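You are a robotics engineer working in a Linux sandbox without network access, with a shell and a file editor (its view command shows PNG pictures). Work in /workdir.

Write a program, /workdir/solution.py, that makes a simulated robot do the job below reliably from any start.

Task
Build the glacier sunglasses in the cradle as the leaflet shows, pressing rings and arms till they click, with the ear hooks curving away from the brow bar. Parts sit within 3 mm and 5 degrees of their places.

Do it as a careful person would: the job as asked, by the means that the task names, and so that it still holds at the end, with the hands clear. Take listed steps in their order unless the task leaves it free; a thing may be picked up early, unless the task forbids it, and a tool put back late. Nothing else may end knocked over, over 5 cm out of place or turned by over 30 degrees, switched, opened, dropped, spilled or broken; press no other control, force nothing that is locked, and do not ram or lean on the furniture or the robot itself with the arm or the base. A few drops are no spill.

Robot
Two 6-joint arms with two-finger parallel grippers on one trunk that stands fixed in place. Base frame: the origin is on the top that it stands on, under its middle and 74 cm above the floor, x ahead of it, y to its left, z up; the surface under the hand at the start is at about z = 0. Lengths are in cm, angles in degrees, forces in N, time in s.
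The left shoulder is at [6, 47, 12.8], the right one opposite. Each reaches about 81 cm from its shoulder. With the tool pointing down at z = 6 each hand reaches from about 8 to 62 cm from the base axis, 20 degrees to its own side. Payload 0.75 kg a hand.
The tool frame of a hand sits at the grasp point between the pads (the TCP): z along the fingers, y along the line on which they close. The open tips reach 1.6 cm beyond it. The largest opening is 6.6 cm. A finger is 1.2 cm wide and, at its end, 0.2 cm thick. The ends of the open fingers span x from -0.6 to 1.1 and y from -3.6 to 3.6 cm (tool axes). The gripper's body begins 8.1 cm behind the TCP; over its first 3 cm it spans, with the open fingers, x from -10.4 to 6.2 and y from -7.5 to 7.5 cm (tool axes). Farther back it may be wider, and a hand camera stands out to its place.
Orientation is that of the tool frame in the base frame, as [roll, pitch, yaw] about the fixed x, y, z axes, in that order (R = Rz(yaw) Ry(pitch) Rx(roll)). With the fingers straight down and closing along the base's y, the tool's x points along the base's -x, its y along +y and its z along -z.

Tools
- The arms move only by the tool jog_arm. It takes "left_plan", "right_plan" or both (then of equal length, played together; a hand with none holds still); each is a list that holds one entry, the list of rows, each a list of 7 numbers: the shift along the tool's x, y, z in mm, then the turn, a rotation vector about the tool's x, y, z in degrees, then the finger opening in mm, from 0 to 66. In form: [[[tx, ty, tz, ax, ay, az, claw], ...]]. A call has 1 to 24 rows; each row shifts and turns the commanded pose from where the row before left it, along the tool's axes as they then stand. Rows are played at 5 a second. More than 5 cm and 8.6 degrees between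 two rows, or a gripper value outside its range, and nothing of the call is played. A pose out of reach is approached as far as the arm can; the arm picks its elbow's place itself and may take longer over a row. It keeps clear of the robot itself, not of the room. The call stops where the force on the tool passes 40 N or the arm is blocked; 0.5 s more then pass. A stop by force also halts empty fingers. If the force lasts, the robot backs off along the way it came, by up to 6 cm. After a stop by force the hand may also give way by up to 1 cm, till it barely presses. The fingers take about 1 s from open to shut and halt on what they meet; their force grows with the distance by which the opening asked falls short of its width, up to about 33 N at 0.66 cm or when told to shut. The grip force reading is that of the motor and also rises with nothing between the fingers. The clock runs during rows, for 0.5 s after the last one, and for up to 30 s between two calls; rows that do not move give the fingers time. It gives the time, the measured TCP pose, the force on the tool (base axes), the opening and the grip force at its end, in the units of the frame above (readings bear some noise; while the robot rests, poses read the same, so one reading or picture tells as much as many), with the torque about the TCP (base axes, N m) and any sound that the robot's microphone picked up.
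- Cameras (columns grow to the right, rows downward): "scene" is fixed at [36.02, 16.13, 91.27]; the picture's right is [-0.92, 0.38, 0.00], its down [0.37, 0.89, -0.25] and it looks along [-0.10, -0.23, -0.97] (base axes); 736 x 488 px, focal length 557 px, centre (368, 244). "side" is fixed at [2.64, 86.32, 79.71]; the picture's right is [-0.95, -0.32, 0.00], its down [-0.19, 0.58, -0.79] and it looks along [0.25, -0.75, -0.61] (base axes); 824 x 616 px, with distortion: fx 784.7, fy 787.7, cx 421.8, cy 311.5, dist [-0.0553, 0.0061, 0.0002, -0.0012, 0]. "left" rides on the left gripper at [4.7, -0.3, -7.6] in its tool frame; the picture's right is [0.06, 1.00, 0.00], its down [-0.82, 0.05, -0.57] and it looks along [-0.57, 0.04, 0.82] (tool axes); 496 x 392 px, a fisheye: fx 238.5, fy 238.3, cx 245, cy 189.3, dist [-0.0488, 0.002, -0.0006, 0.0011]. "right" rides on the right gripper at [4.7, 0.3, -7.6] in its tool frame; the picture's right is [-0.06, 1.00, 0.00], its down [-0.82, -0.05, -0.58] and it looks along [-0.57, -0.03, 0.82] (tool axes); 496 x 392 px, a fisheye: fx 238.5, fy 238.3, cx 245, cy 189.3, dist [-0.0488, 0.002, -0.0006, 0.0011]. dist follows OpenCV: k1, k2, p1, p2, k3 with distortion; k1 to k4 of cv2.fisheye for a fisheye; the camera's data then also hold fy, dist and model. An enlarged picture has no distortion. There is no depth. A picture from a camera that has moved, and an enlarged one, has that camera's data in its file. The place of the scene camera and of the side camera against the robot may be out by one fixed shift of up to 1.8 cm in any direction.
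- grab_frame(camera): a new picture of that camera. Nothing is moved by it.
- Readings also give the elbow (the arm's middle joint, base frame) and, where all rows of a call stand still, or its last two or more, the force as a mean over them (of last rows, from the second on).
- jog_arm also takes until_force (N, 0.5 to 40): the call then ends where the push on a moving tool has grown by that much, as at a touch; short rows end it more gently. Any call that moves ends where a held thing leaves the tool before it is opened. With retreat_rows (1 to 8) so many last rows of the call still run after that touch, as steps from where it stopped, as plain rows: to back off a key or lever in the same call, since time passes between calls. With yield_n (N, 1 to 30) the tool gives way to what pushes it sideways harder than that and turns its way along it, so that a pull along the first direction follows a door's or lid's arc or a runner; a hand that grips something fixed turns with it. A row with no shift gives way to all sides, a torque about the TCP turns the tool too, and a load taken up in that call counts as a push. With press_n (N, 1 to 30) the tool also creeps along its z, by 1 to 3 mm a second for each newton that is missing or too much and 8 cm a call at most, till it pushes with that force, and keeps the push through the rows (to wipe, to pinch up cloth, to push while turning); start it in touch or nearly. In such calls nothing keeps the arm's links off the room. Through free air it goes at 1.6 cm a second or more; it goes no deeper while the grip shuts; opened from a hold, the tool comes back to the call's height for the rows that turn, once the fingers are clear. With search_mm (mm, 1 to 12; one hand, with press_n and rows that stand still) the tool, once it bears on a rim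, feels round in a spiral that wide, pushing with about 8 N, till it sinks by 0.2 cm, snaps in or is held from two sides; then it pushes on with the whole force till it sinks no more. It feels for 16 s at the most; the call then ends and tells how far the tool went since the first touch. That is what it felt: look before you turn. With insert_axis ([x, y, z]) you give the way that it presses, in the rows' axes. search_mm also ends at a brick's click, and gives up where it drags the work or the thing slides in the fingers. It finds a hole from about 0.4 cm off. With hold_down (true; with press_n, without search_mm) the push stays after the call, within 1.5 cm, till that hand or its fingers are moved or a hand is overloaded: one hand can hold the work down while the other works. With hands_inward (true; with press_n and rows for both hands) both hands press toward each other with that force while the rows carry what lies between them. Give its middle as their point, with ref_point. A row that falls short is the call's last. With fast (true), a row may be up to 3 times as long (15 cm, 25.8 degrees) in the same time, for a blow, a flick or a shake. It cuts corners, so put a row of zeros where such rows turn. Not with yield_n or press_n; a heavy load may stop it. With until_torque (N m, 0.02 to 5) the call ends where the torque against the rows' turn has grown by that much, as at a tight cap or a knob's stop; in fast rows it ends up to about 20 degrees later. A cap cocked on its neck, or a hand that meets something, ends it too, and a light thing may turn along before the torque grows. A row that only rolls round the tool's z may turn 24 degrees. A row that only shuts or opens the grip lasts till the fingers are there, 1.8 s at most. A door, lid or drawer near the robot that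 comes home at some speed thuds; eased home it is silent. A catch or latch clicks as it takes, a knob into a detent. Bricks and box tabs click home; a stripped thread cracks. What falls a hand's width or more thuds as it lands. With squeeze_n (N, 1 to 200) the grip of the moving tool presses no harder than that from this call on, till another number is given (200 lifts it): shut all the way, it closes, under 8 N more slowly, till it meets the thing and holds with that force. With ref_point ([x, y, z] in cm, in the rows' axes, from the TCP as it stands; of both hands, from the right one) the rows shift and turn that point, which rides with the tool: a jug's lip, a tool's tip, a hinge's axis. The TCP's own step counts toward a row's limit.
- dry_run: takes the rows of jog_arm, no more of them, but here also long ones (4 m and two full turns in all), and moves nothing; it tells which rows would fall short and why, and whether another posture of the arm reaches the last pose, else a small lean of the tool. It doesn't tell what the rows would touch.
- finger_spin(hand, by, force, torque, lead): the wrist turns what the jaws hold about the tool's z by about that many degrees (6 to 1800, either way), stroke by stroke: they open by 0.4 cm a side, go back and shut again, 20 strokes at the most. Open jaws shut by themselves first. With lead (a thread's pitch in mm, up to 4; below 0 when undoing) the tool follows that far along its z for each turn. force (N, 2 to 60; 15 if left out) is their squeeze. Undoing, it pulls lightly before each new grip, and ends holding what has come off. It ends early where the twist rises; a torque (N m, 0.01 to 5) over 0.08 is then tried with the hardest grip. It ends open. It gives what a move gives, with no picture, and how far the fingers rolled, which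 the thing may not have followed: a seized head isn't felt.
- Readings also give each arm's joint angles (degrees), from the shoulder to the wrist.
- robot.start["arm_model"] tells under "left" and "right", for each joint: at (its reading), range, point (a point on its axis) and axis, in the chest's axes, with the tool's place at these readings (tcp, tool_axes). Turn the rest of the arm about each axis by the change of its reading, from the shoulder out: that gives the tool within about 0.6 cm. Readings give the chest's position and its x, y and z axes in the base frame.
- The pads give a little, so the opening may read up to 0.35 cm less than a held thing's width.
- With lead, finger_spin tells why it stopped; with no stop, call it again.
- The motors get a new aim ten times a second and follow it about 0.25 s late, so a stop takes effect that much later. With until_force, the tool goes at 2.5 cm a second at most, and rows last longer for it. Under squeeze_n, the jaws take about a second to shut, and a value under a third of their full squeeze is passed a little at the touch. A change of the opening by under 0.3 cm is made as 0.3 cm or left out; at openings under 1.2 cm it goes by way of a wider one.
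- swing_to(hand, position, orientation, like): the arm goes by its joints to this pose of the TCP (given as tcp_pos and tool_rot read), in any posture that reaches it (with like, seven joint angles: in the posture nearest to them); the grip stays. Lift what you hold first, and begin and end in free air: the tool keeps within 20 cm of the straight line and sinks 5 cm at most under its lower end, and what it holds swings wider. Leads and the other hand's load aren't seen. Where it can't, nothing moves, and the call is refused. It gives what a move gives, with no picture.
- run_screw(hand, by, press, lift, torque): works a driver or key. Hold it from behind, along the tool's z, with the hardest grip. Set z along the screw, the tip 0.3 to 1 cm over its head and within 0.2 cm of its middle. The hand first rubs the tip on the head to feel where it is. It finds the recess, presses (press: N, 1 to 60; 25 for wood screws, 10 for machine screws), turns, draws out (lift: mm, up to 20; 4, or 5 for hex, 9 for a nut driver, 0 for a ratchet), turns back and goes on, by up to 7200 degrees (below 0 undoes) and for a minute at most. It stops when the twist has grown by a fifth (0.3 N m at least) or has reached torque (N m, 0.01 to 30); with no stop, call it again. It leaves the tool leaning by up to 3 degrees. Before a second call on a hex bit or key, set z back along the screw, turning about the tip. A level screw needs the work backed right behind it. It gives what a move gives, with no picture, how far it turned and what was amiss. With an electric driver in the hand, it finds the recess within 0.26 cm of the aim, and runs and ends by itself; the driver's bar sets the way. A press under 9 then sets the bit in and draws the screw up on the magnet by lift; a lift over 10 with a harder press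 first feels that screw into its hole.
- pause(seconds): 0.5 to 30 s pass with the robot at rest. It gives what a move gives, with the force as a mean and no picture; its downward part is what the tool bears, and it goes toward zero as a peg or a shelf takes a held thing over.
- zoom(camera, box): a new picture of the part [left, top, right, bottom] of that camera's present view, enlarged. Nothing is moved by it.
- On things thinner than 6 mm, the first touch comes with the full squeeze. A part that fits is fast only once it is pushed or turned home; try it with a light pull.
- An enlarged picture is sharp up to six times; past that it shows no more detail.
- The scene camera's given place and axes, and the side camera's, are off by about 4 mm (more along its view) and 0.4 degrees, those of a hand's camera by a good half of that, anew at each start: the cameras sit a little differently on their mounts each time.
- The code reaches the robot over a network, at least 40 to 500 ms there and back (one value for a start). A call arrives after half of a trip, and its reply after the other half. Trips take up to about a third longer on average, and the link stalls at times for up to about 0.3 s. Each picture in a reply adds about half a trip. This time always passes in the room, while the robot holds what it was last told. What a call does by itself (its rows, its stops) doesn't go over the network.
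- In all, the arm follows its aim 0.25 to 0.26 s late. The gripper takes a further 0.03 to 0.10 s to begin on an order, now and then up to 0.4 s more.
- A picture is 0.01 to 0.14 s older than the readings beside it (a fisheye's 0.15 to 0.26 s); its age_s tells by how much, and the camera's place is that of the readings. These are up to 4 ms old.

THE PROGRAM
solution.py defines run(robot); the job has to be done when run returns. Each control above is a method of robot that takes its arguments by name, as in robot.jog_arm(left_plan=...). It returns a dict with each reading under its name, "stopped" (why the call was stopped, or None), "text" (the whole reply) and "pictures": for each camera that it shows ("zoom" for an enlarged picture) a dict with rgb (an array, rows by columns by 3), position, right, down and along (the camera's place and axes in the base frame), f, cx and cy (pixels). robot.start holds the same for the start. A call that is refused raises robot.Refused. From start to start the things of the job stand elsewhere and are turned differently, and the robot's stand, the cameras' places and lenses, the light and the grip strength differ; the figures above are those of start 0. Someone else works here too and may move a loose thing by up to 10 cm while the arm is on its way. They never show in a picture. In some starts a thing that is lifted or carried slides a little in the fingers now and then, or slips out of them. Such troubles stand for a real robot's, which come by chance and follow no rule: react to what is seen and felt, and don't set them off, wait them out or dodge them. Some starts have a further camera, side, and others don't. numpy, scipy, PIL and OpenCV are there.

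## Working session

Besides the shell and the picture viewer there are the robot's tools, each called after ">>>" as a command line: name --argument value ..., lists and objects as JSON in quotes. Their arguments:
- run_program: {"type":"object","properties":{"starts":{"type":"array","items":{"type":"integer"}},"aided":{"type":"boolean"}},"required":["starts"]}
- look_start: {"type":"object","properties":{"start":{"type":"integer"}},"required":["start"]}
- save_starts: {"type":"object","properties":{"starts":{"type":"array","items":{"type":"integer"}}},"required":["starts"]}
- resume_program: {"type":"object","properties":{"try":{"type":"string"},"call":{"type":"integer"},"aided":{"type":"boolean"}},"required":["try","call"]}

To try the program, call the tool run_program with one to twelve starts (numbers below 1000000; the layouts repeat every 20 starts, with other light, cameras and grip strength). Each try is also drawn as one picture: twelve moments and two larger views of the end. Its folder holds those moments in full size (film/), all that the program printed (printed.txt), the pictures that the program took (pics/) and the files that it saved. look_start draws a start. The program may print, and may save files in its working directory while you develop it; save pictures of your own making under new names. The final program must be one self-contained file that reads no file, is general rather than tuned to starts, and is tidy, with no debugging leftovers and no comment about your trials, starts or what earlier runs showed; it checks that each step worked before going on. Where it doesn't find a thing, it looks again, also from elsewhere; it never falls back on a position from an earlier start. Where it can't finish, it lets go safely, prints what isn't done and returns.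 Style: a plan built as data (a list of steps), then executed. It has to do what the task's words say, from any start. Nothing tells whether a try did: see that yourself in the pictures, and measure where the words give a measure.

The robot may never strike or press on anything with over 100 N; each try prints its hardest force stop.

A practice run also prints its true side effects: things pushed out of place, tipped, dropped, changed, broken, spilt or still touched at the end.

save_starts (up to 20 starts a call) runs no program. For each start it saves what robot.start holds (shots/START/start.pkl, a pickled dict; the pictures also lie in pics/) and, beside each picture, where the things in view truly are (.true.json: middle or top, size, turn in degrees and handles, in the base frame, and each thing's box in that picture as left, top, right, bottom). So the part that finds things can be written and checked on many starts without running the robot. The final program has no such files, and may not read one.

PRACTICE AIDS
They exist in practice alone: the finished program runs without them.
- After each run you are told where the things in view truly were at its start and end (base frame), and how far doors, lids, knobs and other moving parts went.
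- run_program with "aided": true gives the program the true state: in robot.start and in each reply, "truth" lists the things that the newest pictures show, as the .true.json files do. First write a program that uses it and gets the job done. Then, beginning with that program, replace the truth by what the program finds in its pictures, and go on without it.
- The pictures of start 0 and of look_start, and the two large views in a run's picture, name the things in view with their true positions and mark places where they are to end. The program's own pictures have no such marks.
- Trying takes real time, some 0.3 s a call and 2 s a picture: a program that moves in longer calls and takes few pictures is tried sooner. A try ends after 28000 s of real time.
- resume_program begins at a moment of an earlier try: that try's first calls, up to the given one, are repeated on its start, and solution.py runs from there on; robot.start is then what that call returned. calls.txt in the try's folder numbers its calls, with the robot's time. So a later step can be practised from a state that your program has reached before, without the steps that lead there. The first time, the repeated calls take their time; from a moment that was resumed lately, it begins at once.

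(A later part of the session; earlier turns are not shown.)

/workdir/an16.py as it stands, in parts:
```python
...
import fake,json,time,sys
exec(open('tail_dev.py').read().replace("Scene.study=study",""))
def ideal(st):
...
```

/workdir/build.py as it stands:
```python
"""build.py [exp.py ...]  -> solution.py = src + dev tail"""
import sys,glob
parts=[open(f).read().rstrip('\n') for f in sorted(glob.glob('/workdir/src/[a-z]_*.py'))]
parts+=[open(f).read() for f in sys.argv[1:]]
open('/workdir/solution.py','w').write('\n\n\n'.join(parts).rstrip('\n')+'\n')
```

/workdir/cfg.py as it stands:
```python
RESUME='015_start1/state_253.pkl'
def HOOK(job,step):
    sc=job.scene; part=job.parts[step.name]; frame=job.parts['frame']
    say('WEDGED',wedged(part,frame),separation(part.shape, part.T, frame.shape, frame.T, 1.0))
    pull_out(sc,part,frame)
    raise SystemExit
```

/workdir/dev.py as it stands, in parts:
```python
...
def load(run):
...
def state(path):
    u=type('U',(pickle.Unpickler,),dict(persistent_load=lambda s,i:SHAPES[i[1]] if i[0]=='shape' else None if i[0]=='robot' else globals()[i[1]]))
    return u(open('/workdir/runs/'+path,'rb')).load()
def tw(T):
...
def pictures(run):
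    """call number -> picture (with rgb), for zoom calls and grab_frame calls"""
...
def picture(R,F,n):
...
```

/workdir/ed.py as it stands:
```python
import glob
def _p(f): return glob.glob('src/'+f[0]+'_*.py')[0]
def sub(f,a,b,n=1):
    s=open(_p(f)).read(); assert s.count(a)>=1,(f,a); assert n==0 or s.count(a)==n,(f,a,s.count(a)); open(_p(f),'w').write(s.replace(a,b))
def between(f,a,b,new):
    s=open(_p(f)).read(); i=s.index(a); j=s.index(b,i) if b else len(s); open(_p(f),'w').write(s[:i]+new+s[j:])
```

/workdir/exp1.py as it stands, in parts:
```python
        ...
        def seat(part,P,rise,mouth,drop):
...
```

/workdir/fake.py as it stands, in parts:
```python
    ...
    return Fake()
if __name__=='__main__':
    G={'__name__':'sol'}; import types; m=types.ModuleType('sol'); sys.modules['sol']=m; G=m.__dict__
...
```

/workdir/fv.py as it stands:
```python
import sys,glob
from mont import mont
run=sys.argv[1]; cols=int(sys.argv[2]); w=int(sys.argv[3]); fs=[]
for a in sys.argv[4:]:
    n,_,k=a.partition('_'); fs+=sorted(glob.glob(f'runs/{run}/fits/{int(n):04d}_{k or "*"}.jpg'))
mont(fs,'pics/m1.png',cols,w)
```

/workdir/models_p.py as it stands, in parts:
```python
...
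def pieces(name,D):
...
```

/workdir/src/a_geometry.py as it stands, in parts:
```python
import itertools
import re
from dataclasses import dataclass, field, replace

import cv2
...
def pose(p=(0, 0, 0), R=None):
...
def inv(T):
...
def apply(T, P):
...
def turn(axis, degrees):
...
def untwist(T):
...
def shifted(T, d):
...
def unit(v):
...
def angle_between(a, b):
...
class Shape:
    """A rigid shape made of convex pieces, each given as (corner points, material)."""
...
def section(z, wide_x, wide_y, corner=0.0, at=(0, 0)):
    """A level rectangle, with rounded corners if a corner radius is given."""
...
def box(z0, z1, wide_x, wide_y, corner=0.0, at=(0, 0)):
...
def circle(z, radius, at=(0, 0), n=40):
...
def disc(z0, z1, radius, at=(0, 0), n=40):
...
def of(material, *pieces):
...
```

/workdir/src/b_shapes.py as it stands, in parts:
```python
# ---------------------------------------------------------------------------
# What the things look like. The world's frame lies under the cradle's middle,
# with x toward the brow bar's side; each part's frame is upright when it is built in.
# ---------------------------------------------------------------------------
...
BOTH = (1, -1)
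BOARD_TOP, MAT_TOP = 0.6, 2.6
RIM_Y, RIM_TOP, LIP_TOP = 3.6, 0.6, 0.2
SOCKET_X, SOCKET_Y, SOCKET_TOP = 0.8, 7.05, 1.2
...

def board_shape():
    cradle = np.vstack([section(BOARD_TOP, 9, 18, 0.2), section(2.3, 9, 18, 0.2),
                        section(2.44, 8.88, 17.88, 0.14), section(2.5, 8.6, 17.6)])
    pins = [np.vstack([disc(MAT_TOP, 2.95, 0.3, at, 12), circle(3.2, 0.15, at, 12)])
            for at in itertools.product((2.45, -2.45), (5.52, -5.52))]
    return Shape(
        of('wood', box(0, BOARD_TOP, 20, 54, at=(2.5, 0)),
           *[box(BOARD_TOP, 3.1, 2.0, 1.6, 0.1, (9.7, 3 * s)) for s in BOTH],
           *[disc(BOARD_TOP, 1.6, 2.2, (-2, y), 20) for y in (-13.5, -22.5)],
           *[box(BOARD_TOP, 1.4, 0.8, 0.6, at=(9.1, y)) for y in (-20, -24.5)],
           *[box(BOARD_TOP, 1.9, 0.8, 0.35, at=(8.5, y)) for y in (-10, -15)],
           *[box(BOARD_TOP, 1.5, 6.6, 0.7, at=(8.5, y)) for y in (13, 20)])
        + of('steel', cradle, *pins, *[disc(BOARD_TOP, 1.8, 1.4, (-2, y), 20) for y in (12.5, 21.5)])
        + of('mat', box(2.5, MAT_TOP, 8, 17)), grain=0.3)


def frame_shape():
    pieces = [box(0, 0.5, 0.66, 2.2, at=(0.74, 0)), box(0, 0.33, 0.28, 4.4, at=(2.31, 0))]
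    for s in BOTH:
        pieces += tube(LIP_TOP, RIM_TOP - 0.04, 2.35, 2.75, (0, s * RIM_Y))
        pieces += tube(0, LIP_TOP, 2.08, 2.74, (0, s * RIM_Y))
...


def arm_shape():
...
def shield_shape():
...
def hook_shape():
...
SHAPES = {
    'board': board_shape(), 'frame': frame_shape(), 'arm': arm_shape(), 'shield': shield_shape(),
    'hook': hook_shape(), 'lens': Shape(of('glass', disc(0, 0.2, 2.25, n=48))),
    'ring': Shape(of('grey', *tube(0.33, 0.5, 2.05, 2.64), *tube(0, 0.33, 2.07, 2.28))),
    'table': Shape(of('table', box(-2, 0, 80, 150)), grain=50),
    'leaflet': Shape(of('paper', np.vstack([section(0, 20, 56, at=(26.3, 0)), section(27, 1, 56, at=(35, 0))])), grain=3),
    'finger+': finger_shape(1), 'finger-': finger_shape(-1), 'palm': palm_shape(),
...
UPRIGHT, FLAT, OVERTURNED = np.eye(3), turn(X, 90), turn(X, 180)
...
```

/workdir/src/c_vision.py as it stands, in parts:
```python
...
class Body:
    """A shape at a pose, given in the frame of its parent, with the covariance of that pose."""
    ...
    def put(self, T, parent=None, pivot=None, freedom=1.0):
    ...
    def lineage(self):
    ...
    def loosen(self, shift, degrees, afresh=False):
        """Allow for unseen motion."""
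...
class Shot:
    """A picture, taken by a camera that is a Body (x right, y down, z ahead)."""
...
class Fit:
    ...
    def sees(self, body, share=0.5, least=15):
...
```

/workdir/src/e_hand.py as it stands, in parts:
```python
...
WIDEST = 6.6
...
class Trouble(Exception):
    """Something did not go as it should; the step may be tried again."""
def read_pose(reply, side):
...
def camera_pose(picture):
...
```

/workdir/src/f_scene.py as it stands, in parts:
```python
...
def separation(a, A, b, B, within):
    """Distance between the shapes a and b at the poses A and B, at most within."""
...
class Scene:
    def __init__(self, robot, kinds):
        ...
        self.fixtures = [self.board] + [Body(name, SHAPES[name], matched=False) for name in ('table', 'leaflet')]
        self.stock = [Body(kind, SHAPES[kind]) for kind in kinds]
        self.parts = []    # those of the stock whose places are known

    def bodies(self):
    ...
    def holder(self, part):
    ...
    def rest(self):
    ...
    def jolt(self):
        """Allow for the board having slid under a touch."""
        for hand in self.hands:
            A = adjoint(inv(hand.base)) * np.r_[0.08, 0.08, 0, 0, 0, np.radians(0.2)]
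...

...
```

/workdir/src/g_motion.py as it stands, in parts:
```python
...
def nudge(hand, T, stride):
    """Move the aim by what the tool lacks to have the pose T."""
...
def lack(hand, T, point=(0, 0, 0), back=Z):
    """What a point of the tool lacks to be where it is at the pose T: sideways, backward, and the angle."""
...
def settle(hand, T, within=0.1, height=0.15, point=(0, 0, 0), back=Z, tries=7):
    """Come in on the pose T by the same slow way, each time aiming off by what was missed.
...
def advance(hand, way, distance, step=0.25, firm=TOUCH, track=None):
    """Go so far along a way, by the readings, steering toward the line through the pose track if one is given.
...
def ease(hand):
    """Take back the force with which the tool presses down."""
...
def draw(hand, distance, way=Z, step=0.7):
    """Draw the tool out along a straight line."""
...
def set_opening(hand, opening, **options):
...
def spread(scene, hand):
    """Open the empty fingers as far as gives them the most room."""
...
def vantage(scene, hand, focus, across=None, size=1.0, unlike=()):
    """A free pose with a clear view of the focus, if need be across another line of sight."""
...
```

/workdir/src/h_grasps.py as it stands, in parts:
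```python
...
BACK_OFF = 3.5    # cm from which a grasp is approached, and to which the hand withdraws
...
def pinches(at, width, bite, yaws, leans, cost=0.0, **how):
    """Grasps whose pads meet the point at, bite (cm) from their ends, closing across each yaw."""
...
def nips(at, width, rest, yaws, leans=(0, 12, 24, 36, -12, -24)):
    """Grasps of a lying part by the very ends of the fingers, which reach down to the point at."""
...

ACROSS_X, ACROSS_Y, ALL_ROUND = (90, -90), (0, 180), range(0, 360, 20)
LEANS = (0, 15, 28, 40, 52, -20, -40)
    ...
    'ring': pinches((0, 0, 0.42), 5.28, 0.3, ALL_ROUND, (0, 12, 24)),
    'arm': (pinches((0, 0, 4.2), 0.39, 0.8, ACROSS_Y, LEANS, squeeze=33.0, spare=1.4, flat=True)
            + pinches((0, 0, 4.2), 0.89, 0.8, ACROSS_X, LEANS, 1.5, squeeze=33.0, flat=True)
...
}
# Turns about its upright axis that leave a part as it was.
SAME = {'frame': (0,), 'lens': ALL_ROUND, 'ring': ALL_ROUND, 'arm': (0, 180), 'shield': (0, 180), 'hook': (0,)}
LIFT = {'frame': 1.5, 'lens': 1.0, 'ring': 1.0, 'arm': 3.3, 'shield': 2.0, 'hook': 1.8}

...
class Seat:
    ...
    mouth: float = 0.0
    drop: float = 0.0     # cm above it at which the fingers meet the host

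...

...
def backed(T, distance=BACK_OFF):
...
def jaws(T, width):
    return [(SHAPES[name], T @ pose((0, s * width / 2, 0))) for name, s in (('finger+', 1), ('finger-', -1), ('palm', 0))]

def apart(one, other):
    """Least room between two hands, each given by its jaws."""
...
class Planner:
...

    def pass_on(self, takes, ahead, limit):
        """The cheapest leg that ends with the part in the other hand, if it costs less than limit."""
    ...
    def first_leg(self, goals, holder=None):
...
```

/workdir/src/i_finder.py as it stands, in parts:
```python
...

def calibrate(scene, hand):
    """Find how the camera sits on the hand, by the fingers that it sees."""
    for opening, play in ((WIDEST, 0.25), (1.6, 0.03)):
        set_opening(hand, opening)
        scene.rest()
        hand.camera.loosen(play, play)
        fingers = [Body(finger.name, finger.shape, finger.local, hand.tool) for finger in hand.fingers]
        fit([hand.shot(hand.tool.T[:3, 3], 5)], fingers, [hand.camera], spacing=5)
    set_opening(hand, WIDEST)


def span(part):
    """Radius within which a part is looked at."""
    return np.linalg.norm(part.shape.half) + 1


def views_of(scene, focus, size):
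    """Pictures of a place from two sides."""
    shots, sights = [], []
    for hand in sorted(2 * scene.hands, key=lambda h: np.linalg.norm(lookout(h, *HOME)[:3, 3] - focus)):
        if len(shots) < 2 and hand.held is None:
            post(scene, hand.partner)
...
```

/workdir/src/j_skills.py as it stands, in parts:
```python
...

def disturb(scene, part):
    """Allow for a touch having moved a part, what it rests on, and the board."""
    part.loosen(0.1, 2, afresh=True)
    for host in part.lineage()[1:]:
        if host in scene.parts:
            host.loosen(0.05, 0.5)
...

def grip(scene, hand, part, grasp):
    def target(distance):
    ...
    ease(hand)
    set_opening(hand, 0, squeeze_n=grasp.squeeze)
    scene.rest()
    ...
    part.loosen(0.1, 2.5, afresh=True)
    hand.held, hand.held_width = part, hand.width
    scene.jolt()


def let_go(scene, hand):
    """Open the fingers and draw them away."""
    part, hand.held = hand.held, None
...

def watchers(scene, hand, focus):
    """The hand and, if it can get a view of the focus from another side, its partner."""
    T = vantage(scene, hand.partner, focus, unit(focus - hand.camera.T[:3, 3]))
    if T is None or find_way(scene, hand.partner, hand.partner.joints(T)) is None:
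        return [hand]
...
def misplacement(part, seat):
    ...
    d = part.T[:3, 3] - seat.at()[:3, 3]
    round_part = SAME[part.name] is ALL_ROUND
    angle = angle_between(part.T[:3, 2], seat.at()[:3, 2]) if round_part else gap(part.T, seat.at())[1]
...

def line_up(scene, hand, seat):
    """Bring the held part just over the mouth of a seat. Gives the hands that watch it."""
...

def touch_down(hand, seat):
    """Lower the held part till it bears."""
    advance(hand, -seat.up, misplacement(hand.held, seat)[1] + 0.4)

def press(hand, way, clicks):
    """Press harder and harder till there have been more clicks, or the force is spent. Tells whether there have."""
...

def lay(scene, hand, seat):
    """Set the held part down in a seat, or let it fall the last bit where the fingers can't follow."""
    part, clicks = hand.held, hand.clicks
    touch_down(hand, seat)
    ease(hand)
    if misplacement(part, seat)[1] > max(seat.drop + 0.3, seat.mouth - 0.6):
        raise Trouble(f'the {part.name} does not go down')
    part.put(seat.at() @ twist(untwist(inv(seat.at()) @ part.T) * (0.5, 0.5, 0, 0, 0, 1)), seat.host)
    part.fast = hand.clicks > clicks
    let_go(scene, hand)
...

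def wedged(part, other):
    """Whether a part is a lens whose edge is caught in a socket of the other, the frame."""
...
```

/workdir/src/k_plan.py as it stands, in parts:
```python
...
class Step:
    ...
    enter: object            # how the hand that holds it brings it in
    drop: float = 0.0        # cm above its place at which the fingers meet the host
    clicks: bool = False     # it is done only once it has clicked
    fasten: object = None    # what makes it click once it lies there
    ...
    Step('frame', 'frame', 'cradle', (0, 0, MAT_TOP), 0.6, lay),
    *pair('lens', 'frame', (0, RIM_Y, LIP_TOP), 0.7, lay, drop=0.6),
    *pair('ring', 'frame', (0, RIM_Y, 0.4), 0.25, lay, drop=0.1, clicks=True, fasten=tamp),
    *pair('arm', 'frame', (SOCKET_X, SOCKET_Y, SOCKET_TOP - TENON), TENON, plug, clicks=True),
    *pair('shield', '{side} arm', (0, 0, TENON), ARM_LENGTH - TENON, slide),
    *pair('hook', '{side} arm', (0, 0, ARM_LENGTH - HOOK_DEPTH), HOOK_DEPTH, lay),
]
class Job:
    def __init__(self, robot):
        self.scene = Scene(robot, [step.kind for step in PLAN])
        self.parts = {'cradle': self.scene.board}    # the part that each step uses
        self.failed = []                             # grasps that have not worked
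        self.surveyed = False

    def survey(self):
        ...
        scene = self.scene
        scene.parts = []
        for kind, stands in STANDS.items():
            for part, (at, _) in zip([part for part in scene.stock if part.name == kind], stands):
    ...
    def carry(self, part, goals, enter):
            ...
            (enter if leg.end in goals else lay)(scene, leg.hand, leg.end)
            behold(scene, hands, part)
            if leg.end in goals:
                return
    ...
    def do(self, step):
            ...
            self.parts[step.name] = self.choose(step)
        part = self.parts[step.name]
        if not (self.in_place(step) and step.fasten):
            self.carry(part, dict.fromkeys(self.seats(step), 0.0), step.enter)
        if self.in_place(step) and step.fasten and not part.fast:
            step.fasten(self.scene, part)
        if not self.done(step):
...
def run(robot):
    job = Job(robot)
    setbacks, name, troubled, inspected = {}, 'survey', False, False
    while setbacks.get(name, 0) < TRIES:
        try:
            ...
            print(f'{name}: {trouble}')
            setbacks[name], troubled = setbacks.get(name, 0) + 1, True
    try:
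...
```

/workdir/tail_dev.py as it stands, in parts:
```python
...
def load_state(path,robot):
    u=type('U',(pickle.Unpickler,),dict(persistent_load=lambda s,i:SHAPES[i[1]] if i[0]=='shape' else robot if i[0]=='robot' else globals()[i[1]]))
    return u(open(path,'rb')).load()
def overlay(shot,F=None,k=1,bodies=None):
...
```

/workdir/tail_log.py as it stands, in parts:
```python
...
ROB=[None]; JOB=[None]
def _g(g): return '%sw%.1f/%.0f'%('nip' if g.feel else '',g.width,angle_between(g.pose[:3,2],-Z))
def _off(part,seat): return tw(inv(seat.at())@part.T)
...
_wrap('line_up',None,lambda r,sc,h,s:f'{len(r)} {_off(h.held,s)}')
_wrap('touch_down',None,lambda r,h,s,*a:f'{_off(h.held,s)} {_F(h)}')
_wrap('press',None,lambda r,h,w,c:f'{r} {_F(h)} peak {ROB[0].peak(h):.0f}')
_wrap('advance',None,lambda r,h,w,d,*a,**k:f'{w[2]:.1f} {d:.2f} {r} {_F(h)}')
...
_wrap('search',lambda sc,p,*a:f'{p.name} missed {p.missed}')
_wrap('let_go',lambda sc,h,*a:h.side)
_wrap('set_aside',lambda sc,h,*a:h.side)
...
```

```bash
cd /workdir && grep -v "look@\|cand" runs/015_start11/dev.txt | awk '/#### frame/{p=1} p' | cut -c1-150 | head -24; ls runs/015_start11/*.pkl | tr '\n' ' '; n=$(grep "=examine" runs/015_start11/dev.txt | sed -n 4p | grep -o "@[0-9]*" | tr -d @); echo $n; python fv.py 015_start11 2 600 $n
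```

```text
#### frame @101 t=171
 =first_leg@101 frame 1.4 left w5.5/12 goal
grip@103 frame [9.43 21.95 1.37 | -8.4 -0.4 -5.3]
 =behold@108 frame [9.42 21.94 1.36 | -8.1 0.1 -5.1] TRUE 9.4 22.0 1.9 yaw -5 tilt 8 ERR 0.0 0.0 0.1
 =behold@115 frame [9.42 21.95 1.35 | -8.1 0.2 -5.2] TRUE 9.4 22.0 1.9 yaw -5 tilt 8 ERR 0.0 0.0 0.0
 =advance@123 -1.0 0.22 True F4 w6.60 c0
 =grip@125 [-0.04 0.03 0.05 | -0.0 -0.1 0.1] F4 w5.45 c0
 =advance@130 1.0 1.50 True F-7 w5.45 c0
 =behold@133 frame [0.09 0.00 -0.03 | -0.1 1.4 -0.9] TRUE 9.5 22.0 3.7 yaw -4 tilt 6 ERR 0.0 0.1 -0.0
PRINT 134 frame: the frame slipped out of the left hand
search@136 frame missed 0
examine@136 frame [ 9.38 24.61  3.27]
 =examine@150 False [11.17 24.84 1.23 | 14.2 -2.3 95.3] TRUE 3.6 19.0 1.4 yaw 6 tilt 172 ERR 7.7 5.7 0.4
examine@157 frame [ 3.57 18.89  1.65]
 =examine@174 True [3.54 19.01 2.01 | -9.5 172.1 0.3] TRUE 3.6 19.0 1.4 yaw 6 tilt 172 ERR 0.0 0.0 0.0
#### frame @174 t=330
 =first_leg@174 NONE
PRINT 174 frame: no grasp brings the frame to its place
search@175 frame missed 0
examine@175 frame [ 3.62 19.01  1.41]
 =examine@191 True [3.54 19.01 2.00 | -9.5 172.1 0.3] TRUE 3.6 19.0 1.4 yaw 6 tilt 172 ERR 0.0 0.0 0.0
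#### frame @191 t=361
 =first_leg@191 NONE
PRINT 191 frame: no grasp brings the frame to its place
runs/015_start11/replies.pkl runs/015_start11/state_101.pkl runs/015_start11/state_174.pkl runs/015_start11/state_191.pkl runs/015_start11/state_208.pkl runs/015_start11/state_225.pkl runs/015_start11/state_242.pkl runs/015_start11/state_259.pkl runs/015_start11/state_276.pkl runs/015_start11/trouble_134.pkl runs/015_start11/trouble_174.pkl runs/015_start11/trouble_191.pkl runs/015_start11/trouble_208.pkl runs/015_start11/trouble_225.pkl runs/015_start11/trouble_242.pkl runs/015_start11/trouble_259.pkl runs/015_start11/trouble_276.pkl runs/015_start11/trouble_280.pkl 150
```

View /workdir/pics/m1.png

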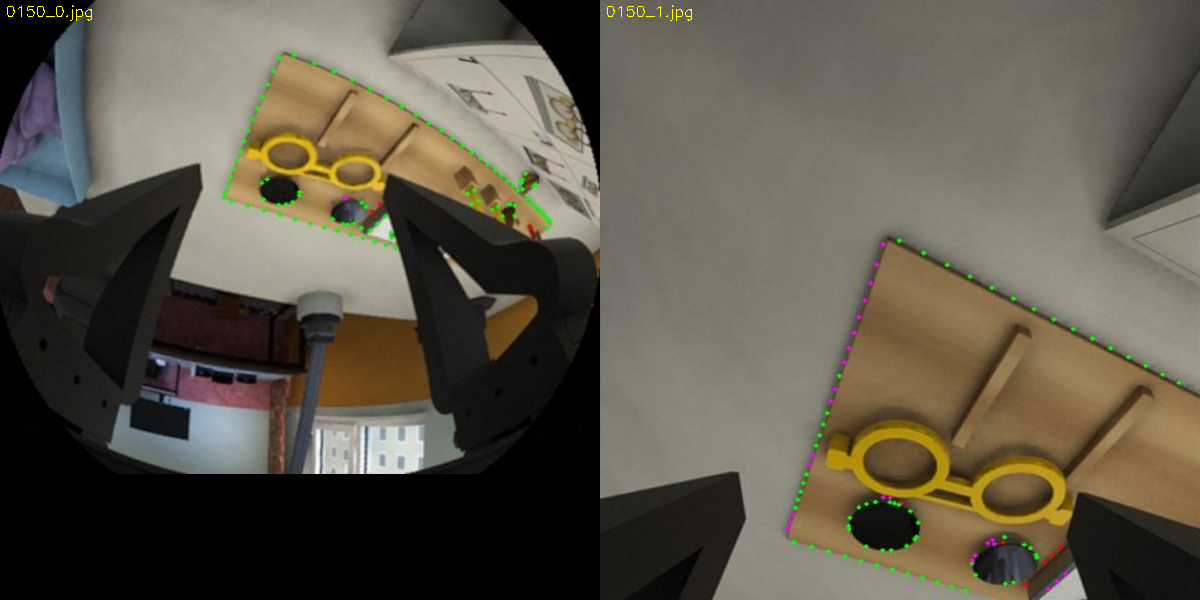

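```bash
cd /workdir && python - <<'E'
from ed import *
# cradle as its own body
between('b','def board_shape():','def frame_shape():','''def board_shape():
    return Shape(
        of('wood', box(0, BOARD_TOP, 20, 54, at=(2.5, 0)),
           *[box(BOARD_TOP, 3.1, 2.0, 1.6, 0.1, (9.7, 3 * s)) for s in BOTH],
           *[disc(BOARD_TOP, 1.6, 2.2, (-2, y), 20) for y in (-13.5, -22.5)],
           *[box(BOARD_TOP, 1.4, 0.8, 0.6, at=(9.1, y)) for y in (-20, -24.5)],
           *[box(BOARD_TOP, 1.9, 0.8, 0.35, at=(8.5, y)) for y in (-10, -15)],
           *[box(BOARD_TOP, 1.5, 6.6, 0.7, at=(8.5, y)) for y in (13, 20)])
        + of('steel', *[disc(BOARD_TOP, 1.8, 1.4, (-2, y), 20) for y in (12.5, 21.5)]), grain=0.3)


def cradle_shape():
    block = np.vstack([section(BOARD_TOP, 9, 18, 0.2), section(2.3, 9, 18, 0.2),
                       section(2.44, 8.88, 17.88, 0.14), section(2.5, 8.6, 17.6)])
    pins = [np.vstack([disc(MAT_TOP, 2.95, 0.3, at, 12), circle(3.2, 0.15, at, 12)])
            for at in itertools.product((2.45, -2.45), (5.52, -5.52))]
    return Shape(of('mat', box(2.5, MAT_TOP, 8, 17)) + of('steel', block, *pins), grain=0.3)


''')
sub('b',"""    'board': board_shape(), 'frame': frame_shape(), 'arm': arm_shape(), 'shield': shield_shape(),
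    'hook': hook_shape(), 'lens'""","""    'board': board_shape(), 'cradle': cradle_shape(), 'frame': frame_shape(), 'arm': arm_shape(),
    'shield': shield_shape(), 'hook': hook_shape(), 'lens'""")
sub('b',"""    'leaflet': Shape(of('paper', np.vstack([section(0, 20, 56, at=(26.3, 0)), section(27, 1, 56, at=(35, 0))])), grain=3),""",
"""    'leaflet': Shape(of('paper', np.r_[section(0, 20, 56, at=(26.3, 0)), section(27, 1, 56, at=(35, 0))]), grain=3),""")
sub('b',"The world's frame lies under the cradle's middle,\n# with x toward","The world's frame is fixed to the board, under the cradle's middle,\n# with x toward")
sub('f',"""        self.stock = [""","""        self.cradle = Body('cradle', SHAPES['cradle'], freedom=np.array([1, 1, 0.02, 0.02, 0.02, 1]))
        self.stock = [""")
sub('f',"self.parts = []    # those of the stock whose places are known","self.parts = []    # the cradle, and those of the stock whose places are known")
sub('f','''        """Allow for the board having slid under a touch."""
''','''        """Allow for the board and the cradle having slid under a touch."""
        self.cradle.loosen(0.04, 0.2)
''')
sub('k',"self.parts = {'cradle': self.scene.board}    # the part","self.parts = {'cradle': self.scene.cradle}   # the part")
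sub('k',"""        scene.parts = []
""","""        scene.parts = [scene.cradle]
""")
sub('j',"""    for host in part.lineage()[1:]:
        if host in scene.parts:""","""    for host in part.lineage()[1:]:
        if host in scene.stock:""")
# calibration
between('i','def calibrate(scene, hand):','def span(part):','''def calibrate(scene, hand):
    """Find how the camera sits on the hand, by the fingers that it sees."""
    camera, views, fits = hand.camera, [], []
    for opening in (WIDEST, 1.6):
        set_opening(hand, opening)
        scene.rest()
        fingers = [Body(finger.name, finger.shape, finger.local, hand.tool) for finger in hand.fingers]
        views.append((hand.shot(hand.tool.T[:3, 3], 5), fingers))
    set_opening(hand, WIDEST)
    for start in [camera.local @ pose((x, 0, z)) for x in (0, 0.35, -0.35) for z in (0, 0.5, -0.5)]:
        camera.local, shares = start, []
        for play, (shot, fingers) in zip((0.2, 0.03), views):
            camera.loosen(play, play, afresh=not shares)
            shares += map(fit([shot], fingers, [camera], spacing=5).share, fingers)
        fits.append((np.mean(shares), camera.local))
    share, camera.local = max(fits, key=lambda found: found[0])
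    if share < 0.5:
        raise Trouble(f'the {hand.side} camera does not show the fingers')


''')
# grasps
between('h',"ACROSS_X, ACROSS_Y, ALL_ROUND","    'arm': (pinches",'''def from_below(grasps):
    """The same grasps for a part that lies overturned; their points are given as it then lies."""
    return [replace(grasp, pose=pose(R=OVERTURNED) @ grasp.pose) for grasp in grasps]


def rim_pinches(z):
    """Grasps across either rim of the frame, at the height z."""
    return [grasp for s in BOTH for skew in (0, 15, -15, 35, 50)
            for grasp in pinches((0, s * RIM_Y, z), 5.5, 0.33, (s * skew + 90, s * skew - 90), (0, 12, 24, -12),
                                 abs(skew) / 15, squeeze=25.0)]


ACROSS_X, ACROSS_Y, ALL_ROUND = (90, -90), (0, 180), range(0, 360, 20)
LEANS = (0, 15, 28, 40, 52, -20, -40)
SIDES = {1: FLAT, -1: FLAT.T}
GRASPS = {
    'frame': rim_pinches(0.35) + from_below(rim_pinches(-0.2)),
    'lens': pinches((0, 0, 0.1), 4.5, 0.25, ALL_ROUND, (0, 12, 24)) + nips((0, 0, 0), 4.5, UPRIGHT, ALL_ROUND, (0,)),
    'ring': (pinches((0, 0, 0.42), 5.28, 0.3, ALL_ROUND, (0, 12, 24))
             + nips((0, 0, 0.33), 4.56, OVERTURNED, ALL_ROUND, (0,))),
''')
sub('h',"""LIFT = {""","""YAW_WEIGHT = {'frame': 1, 'lens': 0, 'ring': 0, 'arm': 1, 'shield': 1, 'hook': 2}
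LIFT = {""")
sub('h',"""# Turns about its upright axis that leave a part as it was.
""","""# Fingertips that pass just over the rim and meet a lens that is perched on it.
LENS_SWEEPS = pinches((0, 0, RIM_TOP - LIP_TOP + 0.13), 4.5, 0.0, range(0, 360, 10), (0,), spare=1.7)
# For each part: the turns about its upright axis that leave it as it was, how much an error
# in that turn weighs against a tilt, and how far (cm) it is lifted straight up when taken.
""")
sub('h',"""    return [(SHAPES[name], T @ pose((0, s * width / 2, 0))) for name, s in (('finger+', 1), ('finger-', -1), ('palm', 0))]""",
"""    pieces = {'finger+': width / 2, 'finger-': -width / 2, 'palm': 0}
    return [(SHAPES[name], T @ pose((0, y, 0))) for name, y in pieces.items()]""")
# skills
between('j','def disturb(','def disturb(','''def gauge(scene, hands, part):
    """Look at a part that has been let go; where its turn matters, fit it again finely and with an open mind."""
    shots = behold(scene, hands, part).shots
    if YAW_WEIGHT[part.name]:
        part.loosen(0.05, 4, afresh=True)
        fit(shots, scene.bodies(), [part], spacing=4)


''')
between('j','def grip(scene','    set_opening(hand, 0, squeeze_n','''def come_round(scene, hand, part, grasp, seat=None):
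    """Bring the open fingers round a part as it lies, or round where it would be in a seat."""
    def target(distance):
        return backed((part.T if seat is None else seat.at()) @ grasp.pose, distance)

    set_opening(hand, grasp.wide)
    travel(scene, hand, target(BACK_OFF))
    behold(scene, [hand], part)
    back = -target(0)[:3, 2]
    if lack(hand, target(BACK_OFF), back=back)[0] > grasp.spare / 4:
        settle(hand, target(BACK_OFF - 1), grasp.spare / 5, 1.0, back=back)
    set_opening(hand, grasp.opening)
    settle(hand, target(1.5), 0.15, 0.4, back=back)
    behold(scene, [hand], part)
    settle(hand, shifted(target(0), 0.25 * Z), 0.07, 0.15, back=back)
    if lack(hand, shifted(target(0), 0.25 * Z), back=back)[0] > 0.2:
        raise Trouble(f'the fingers do not come round the {part.name}')
    advance(hand, -Z, hand.tool.T[2, 3] - target(0)[2, 3] + (0.4 if grasp.feel else -0.04))
    ease(hand)


def grip(scene, hand, part, grasp):
    come_round(scene, hand, part, grasp)
''')
sub('j','''    hand.held, hand.held_width = part, hand.width
    scene.jolt()
''','''    hand.held, hand.held_width = part, hand.width
    for other in scene.parts:
        if wedged(other, part) and not scene.holder(other):
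            other.put(other.T, part)
    scene.jolt()
''')
between('j','def let_go(','def pass_on(','''def withdraw(scene, hand, part):
    """Open the fingers that are on a part, and draw them away."""
    set_opening(hand, hand.width + (0.5 if hand.width > 3 else 1.4))
    disturb(scene, part)
    draw(hand, 1, -hand.tool.T[:3, 2])
    spread(scene, hand)
    draw(hand, BACK_OFF - 2, -hand.tool.T[:3, 2], 1.0)


def let_go(scene, hand):
    part, hand.held = hand.held, None
    withdraw(scene, hand, part)


''')
between('j','''    round_part = SAME''','def line_up(','''    angles = np.degrees(untwist(inv(seat.at()) @ part.T)[3:]) * (1, 1, YAW_WEIGHT[part.name])
    return np.linalg.norm(np.cross(d, seat.up)), d @ seat.up, np.linalg.norm(angles)


''')
between('j','def touch_down(','def press(','')
between('j','def lay(','    part.put(seat.at() @ twist','''def lay(scene, hand, seat):
    """Set the held part down in a seat, or let it fall the last bit where the fingers can't follow."""
    part, clicks = hand.held, hand.clicks
    advance(hand, -seat.up, misplacement(part, seat)[1] - seat.drop)
    ease(hand)
    aside, above, _ = misplacement(part, seat)
    if above > max(seat.drop + 0.3, seat.mouth - 0.6) or seat.drop > seat.mouth and aside > 0.09:
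        raise Trouble(f'the {part.name} does not go straight down')
''')
sub('j',"    touch_down(hand, seat)\n","    advance(hand, -seat.up, misplacement(part, seat)[1] + 0.4)\n")
between('j','def wedged(',None,'''def true_up(scene, part, seat):
    """Close the fingers round a seat and open them again, which rights a part that sits awry in it."""
    aside, grasps = unit((part.T - seat.at())[:3, 3] * (1, 1, 0)), GRASPS[part.name]
    if part.name == 'lens':
        grasps = [replace(grasp, cost=10 * (aside @ seat.at()[:3, :3] @ grasp.pose[:3, 0]) ** 2)
                  for grasp in LENS_SWEEPS]
    takes = Planner(scene, part).takes(seat.at(), itertools.product(scene.hands, grasps))
    if not takes:
        raise Trouble(f'no hand gets at the {part.name}')
    hand, grasp = min(takes, key=takes.get)
    post(scene, hand.partner)
    hands = watchers(scene, hand, part.middle, unit((seat.at() @ grasp.pose)[:3, 2]))
    come_round(scene, hand, part, grasp, seat)
    set_opening(hand, 0 if grasp.flat else grasp.width + 0.05, squeeze_n=10.0)
    part.put(seat.at(), seat.host)
    withdraw(scene, hand, part)
    gauge(scene, hands, part)


def wedged(part, other, within=0.05):
    """Whether a part is a lens whose edge is caught in a socket of the other, the frame."""
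    return ((part.name, other.name) == ('lens', 'frame') and abs(apply(inv(other.T), part.middle)[1]) > RIM_Y + 2
            and separation(part.shape, part.T, other.shape, other.T, 1.0) < within)


def pull_out(scene, lens, frame):
    """Take a wedged lens in one hand and pull it free, while the other holds the frame where it lies."""
    def room(one, other):
        A, B = lens.T @ one.pose, frame.T @ other.pose
        return min(apart(jaws(A, one.width), jaws(T, WIDEST)) for T in (B, backed(B)))

    takes = [Planner(scene, part).takes(part.T) for part in (lens, frame)]
    pairs = sorted(itertools.product(*takes), key=lambda pair: takes[0][pair[0]] + takes[1][pair[1]])
    for (hand, one), (helper, other) in pairs:
        if hand is not helper and room(one, other) > 0.7:
            break
    else:
        raise Trouble('the hands can not take the wedged lens and the frame together')
    sockets = apply(frame.T, [(SOCKET_X, s * SOCKET_Y, 0) for s in BOTH])
    host, away = frame.parent, unit(min(lens.middle - sockets, key=np.linalg.norm) * (1, 1, 0))
    post(scene, helper)
    grip(scene, hand, lens, replace(one, squeeze=33.0))
    try:
        grip(scene, helper, frame, other)
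        for _ in range(20):
            nudge(hand, shifted(hand.tool.T, 0.3 * away + 0.1 * Z), 0.1)
            scene.jolt()
            behold(scene, scene.hands, frame)
            if not wedged(lens, frame, 0.5):
                return
        raise Trouble('the lens does not come out of the socket')
    finally:
        if helper.held:
            frame.put(frame.T, host)
            let_go(scene, helper)
        if wedged(lens, frame):
            lens.put(lens.T, frame)
            let_go(scene, hand)
''')
sub('j','''def watchers(scene, hand, focus):
    """The hand and, if it can get a view of the focus from another side, its partner."""
    T = vantage(scene, hand.partner, focus, unit(focus - hand.camera.T[:3, 3]))
''','''def watchers(scene, hand, focus):
    """The hand and, if it can get a view of the focus from another side, its partner."""
    T = vantage(scene, hand.partner, focus, unit(focus - hand.camera.T[:3, 3]))
''')
sub('j',"""    hands = watchers(scene, hand, part.middle, unit((seat.at() @ grasp.pose)[:3, 2]))
""","")
sub('j',"    gauge(scene, hands, part)\n\n\ndef wedged","    gauge(scene, watchers(scene, hand, part.middle), part)\n\n\ndef wedged")
# plan
sub('k',"""    drop: float = 0.0        # cm above its place at which the fingers meet the host
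""","""    drop: float = 0.0        # cm above its place at which it is let go, as the fingers can't follow
    mend: float = 0.0        # cm from its place within which it is righted where it lies
""")
sub('h',"drop: float = 0.0     # cm above it at which the fingers meet the host","drop: float = 0.0     # cm above it at which the part is let go")
sub('k',"0.7, lay, drop=0.6)","0.7, lay, drop=0.82, mend=0.9)")
sub('k',"0.25, lay, drop=0.1,","0.25, lay, drop=0.15,")
sub('k',"HOOK_DEPTH, lay),","HOOK_DEPTH, lay, mend=NEAR),")
sub('k',"            behold(scene, hands, part)\n","            gauge(scene, hands, part)\n")
between('k',"        part = self.parts[step.name]\n        if not (self.in_place","        if self.in_place(step) and step.fasten and","""        scene, part, seat = self.scene, self.parts[step.name], self.nearest_seat(step)
        aside, above, angle = misplacement(part, seat)
        if wedged(part, seat.host):
            pull_out(scene, part, seat.host)
        if np.hypot(aside, above) < step.mend and angle < 45 and not scene.holder(part):
            true_up(scene, part, seat)
        elif not (self.in_place(step) and step.fasten and self.setbacks[step.name] % 2):
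            self.carry(part, dict.fromkeys(self.seats(step), 0.0), step.enter)
""")
sub('k',"step.fasten(self.scene, part)","step.fasten(scene, part)")
sub('k',"""        self.surveyed = False
""","""        self.setbacks = Counter()                    # how often each step has gone wrong
        self.surveyed = False
""")
sub('k',"""    setbacks, name, troubled, inspected = {}, 'survey', False, False
    while setbacks.get(name, 0) < TRIES:""","""    name, troubled, inspected = 'survey', False, False
    while job.setbacks[name] < TRIES:""")
sub('k',"setbacks[name], troubled = setbacks.get(name, 0) + 1, True","job.setbacks[name] += 1\n            troubled = True")
sub('a',"import re\n","import re\nfrom collections import Counter\n")
s=open('tail_log.py').read()
s=s.replace("_wrap('touch_down',None,lambda r,h,s,*a:f'{_off(h.held,s)} {_F(h)}')\n","_wrap('gauge',None,lambda r,sc,hs,p:f'{p.name} {tw(p.local)} {true_of(sc.robot,p)}')\n_wrap('true_up',lambda sc,p,s:p.name)\n_wrap('pull_out',lambda *a:'',lambda *a:'')\n_wrap('calibrate',None,lambda r,sc,h:str(h.camera.local[:3,3]))\n")
s=s.replace("_wrap('let_go',lambda sc,h,*a:h.side)","_wrap('let_go',lambda sc,h,*a:h.side+' '+_F(h))\n_wrap('misplacement') if 0 else None")
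s=s.replace("_wrap('misplacement') if 0 else None","_ease=ease\ndef ease(hand):\n    _ease(hand)\n    if hand.held: say(' =ease',tw(hand.held.T),_F(hand))")
open('tail_log.py','w').write(s)
E
: > cfg.py; python build.py; python undefined.py
cat > an24.py <<'E'
from dev import *
for run in sorted(glob.glob('runs/01[45]_start*')):
    run=run[5:]; R,F=pictures(run); st=R[0]; out=[]
    for side in('left','right'):
        zs=[n for n in range(1,45) if R[n][0]=='zoom' and R[n][1]['camera']==side][:2]
        told=inv(read_pose(st,side))@camera_pose(st['pictures'][side]); camera=Body('c',None,told); views=[]; fits=[]
        for n in zs:
            w=R[n-1][2][side+'_grip_width']
            views.append((Shot(picture(R,F,n),camera),[Body('f',SHAPES[k],pose((0,sg*w/2,0))) for k,sg in(('finger+',1),('finger-',-1))]))
        for start in [camera.local @ pose((x, 0, z)) for x in (0, 0.35, -0.35) for z in (0, 0.5, -0.5)]:
            camera.local, shares = start, []
            for play, (shot, fingers) in zip((0.2, 0.03), views):
                camera.loosen(play, play, afresh=not shares)
                shares += map(fit([shot], fingers, [camera], spacing=5).share, fingers)
            fits.append((np.mean(shares), camera.local))
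        sh,L=max(fits,key=lambda f:f[0]); good=np.array([f[1][:3,3] for f in fits if f[0]>sh-.05])
        out.append(f'{sh:.2f} first {fits[0][0]:.2f} n{len(good)} {tw(inv(told)@L)[:18]} sd{good.std(0).max():.2f}')
    print(run,*out)
E
python an24.py
```

```text
unused ['run']
long []
014_start0 0.87 first 0.85 n7 [-0.05 0.47 -0.05  sd0.01 0.94 first 0.93 n6 [0.35 0.18 0.49 |  sd0.01
014_start10 0.92 first 0.92 n7 [-0.07 0.25 -0.33  sd0.01 0.94 first 0.93 n8 [-0.07 0.18 0.12 | sd0.01
014_start3 0.89 first 0.87 n6 [-0.22 0.10 0.15 | sd0.03 0.94 first 0.76 n3 [-0.31 0.23 0.74 | sd0.00
014_start7 0.90 first 0.90 n6 [0.12 0.41 -0.04 | sd0.01 0.91 first 0.90 n7 [-0.02 0.43 0.01 | sd0.01
015_start0 0.88 first 0.87 n7 [-0.05 0.47 -0.06  sd0.01 0.94 first 0.94 n6 [0.35 0.18 0.46 |  sd0.01
015_start1 0.90 first 0.90 n8 [0.04 0.19 -0.10 | sd0.01 0.95 first 0.95 n7 [0.20 -0.02 0.09 | sd0.01
015_start11 0.90 first 0.89 n8 [0.08 0.17 0.19 |  sd0.01 0.93 first 0.93 n8 [0.05 0.13 0.03 |  sd0.01
015_start13 0.89 first 0.86 n7 [-0.29 0.19 0.34 | sd0.02 0.96 first 0.95 n6 [-0.01 0.24 0.56 | sd0.01
015_start18 0.87 first 0.85 n6 [-0.15 0.45 0.10 | sd0.03 0.96 first 0.43 n2 [-0.40 -0.08 1.06  sd0.01
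015_start2 0.89 first 0.88 n8 [-0.15 0.45 -0.23  sd0.01 0.90 first 0.89 n8 [0.11 0.19 0.08 |  sd0.01
015_start4 0.91 first 0.90 n8 [-0.06 0.37 0.26 | sd0.01 0.91 first 0.91 n7 [0.09 0.26 0.35 |  sd0.01
015_start5 0.91 first 0.90 n6 [0.27 0.18 -0.09 | sd0.02 0.93 first 0.92 n7 [-0.13 0.11 0.01 | sd0.01
015_start6 0.86 first 0.85 n5 [0.23 0.39 0.08 |  sd0.01 0.97 first 0.95 n7 [0.04 0.06 -0.23 | sd0.01
015_start9 0.90 first 0.90 n7 [-0.12 -0.04 -0.05 sd0.01 0.94 first 0.93 n7 [-0.17 0.24 -0.13  sd0.01
```

```bash
cd /workdir && python - <<'E'
from ed import *
sub('i',"for z in (0, 0.5, -0.5)]:","for z in (0, 0.6, -0.6, 1.2, -1.2)]:")
P='''
def upgrade(job):
    sc=job.scene
    if not hasattr(sc,'cradle'):
        sc.cradle=Body('cradle',SHAPES['cradle'],freedom=np.array([1,1,0.02,0.02,0.02,1])); sc.cradle.loosen(.1,.5); sc.parts.insert(0,sc.cradle); job.parts['cradle']=sc.cradle; job.setbacks=Counter()
        f=job.parts.get('frame')
        if f and f.parent is sc.board: f.parent=sc.cradle
    return job
'''
s=open('dev.py').read().replace("return u(open('/workdir/runs/'+path,'rb')).load()","return upgrade(u(open('/workdir/runs/'+path,'rb')).load())"); open('dev.py','w').write(s+P)
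s=open('tail_dev.py').read().replace("return u(open(path,'rb')).load()","return upgrade(u(open(path,'rb')).load())"); open('tail_dev.py','w').write(s+P)
E
cat > an25.py <<'E'
from dev import *
import time
def show(j,step,part):
    t=time.time(); goals=dict.fromkeys(j.seats(step),0.0); r=Planner(j.scene,part).first_leg(goals)
    g=lambda g:'%sw%.1f/%.0f'%('nip' if g.feel else '',g.width,angle_between(g.pose[:3,2],-Z))
    return '%.0fs '%(time.time()-t)+('NONE' if r.hand is None else f'{r.cost:.1f} {r.hand.side} {g(r.grasp)} '+('goal' if r.end in goals else 'meet '+g(r.end.grasp)+tw(r.end.pose) if isinstance(r.end,Meeting) else 'halt '+tw(r.end.at())))
if __name__=='__main__':
    j=state('015_start11/state_174.pkl'); f=j.parts['frame']; print(show(j,PLAN[0],f))
    for at,yaw in(((-12,5,1.2),40),((0,-2,3.8),170),((7,-15,1.8),100),((4,20,1.8),-60)):
        f.put(pose(at,turn(Z,yaw)@OVERTURNED)); print(at,show(j,PLAN[0],f))
    j=state('015_start18/state_521.pkl'); r=[p for p in j.scene.parts if p.name=='ring'][0]
    for at in((-12,5,.5),(2,-14,1.1),(3,20,1.1),(-3,0,3.1)):
        r.put(pose(at,OVERTURNED)); print(at,show(j,PLAN[3],r))
    j=state('015_start0/state_352.pkl'); p=j.parts['right lens']; seat=j.nearest_seat(PLAN[2])
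    for a in range(0,180,20):
        aside=turn(Z,a)@X
        grasps = [replace(grasp, cost=10 * (aside @ seat.at()[:3, :3] @ grasp.pose[:3, 0]) ** 2) for grasp in LENS_SWEEPS]
        takes = Planner(j.scene, p).takes(seat.at(), itertools.product(j.scene.hands, grasps)); h,g=min(takes,key=takes.get)
        print(a,h.side,round(takes[h,g],1),round(angle_between(aside,(seat.at()@g.pose)[:3,1])),end='; ')
E
python an25.py
```

```text
33s 13.1 left w5.5/156 meet w5.5/12[-13.00 0.00 15.00 | 0.7 -115.9 128.7]
(-12, 5, 1.2) 68s 13.1 left w5.5/156 meet w5.5/12[-13.00 0.00 15.00 | 0.7 115.9 -128.7]
(0, -2, 3.8) 76s 13.7 left w5.5/156 meet w5.5/0[-13.00 0.00 15.00 | 75.4 23.8 -29.4]
(7, -15, 1.8) 31s 13.2 right w5.5/156 meet w5.5/12[-13.00 0.00 15.00 | -0.7 115.9 128.7]
(4, 20, 1.8) 31s 12.9 left w5.5/156 meet w5.5/12[-13.00 0.00 15.00 | 0.7 -115.9 128.7]
(-12, 5, 0.5) 41s NONE
(2, -14, 1.1) 14s NONE
(3, 20, 1.1) 19s NONE
(-3, 0, 3.1) 42s NONE
0 right 0.5 179; 20 right 0.5 178; 40 right 0.7 2; 60 right 0.6 2; 80 right 1.1 178; 100 right 2.4 159; 120 right 1.1 9; 140 right 0.6 179; 160 right 0.5 1; 
```

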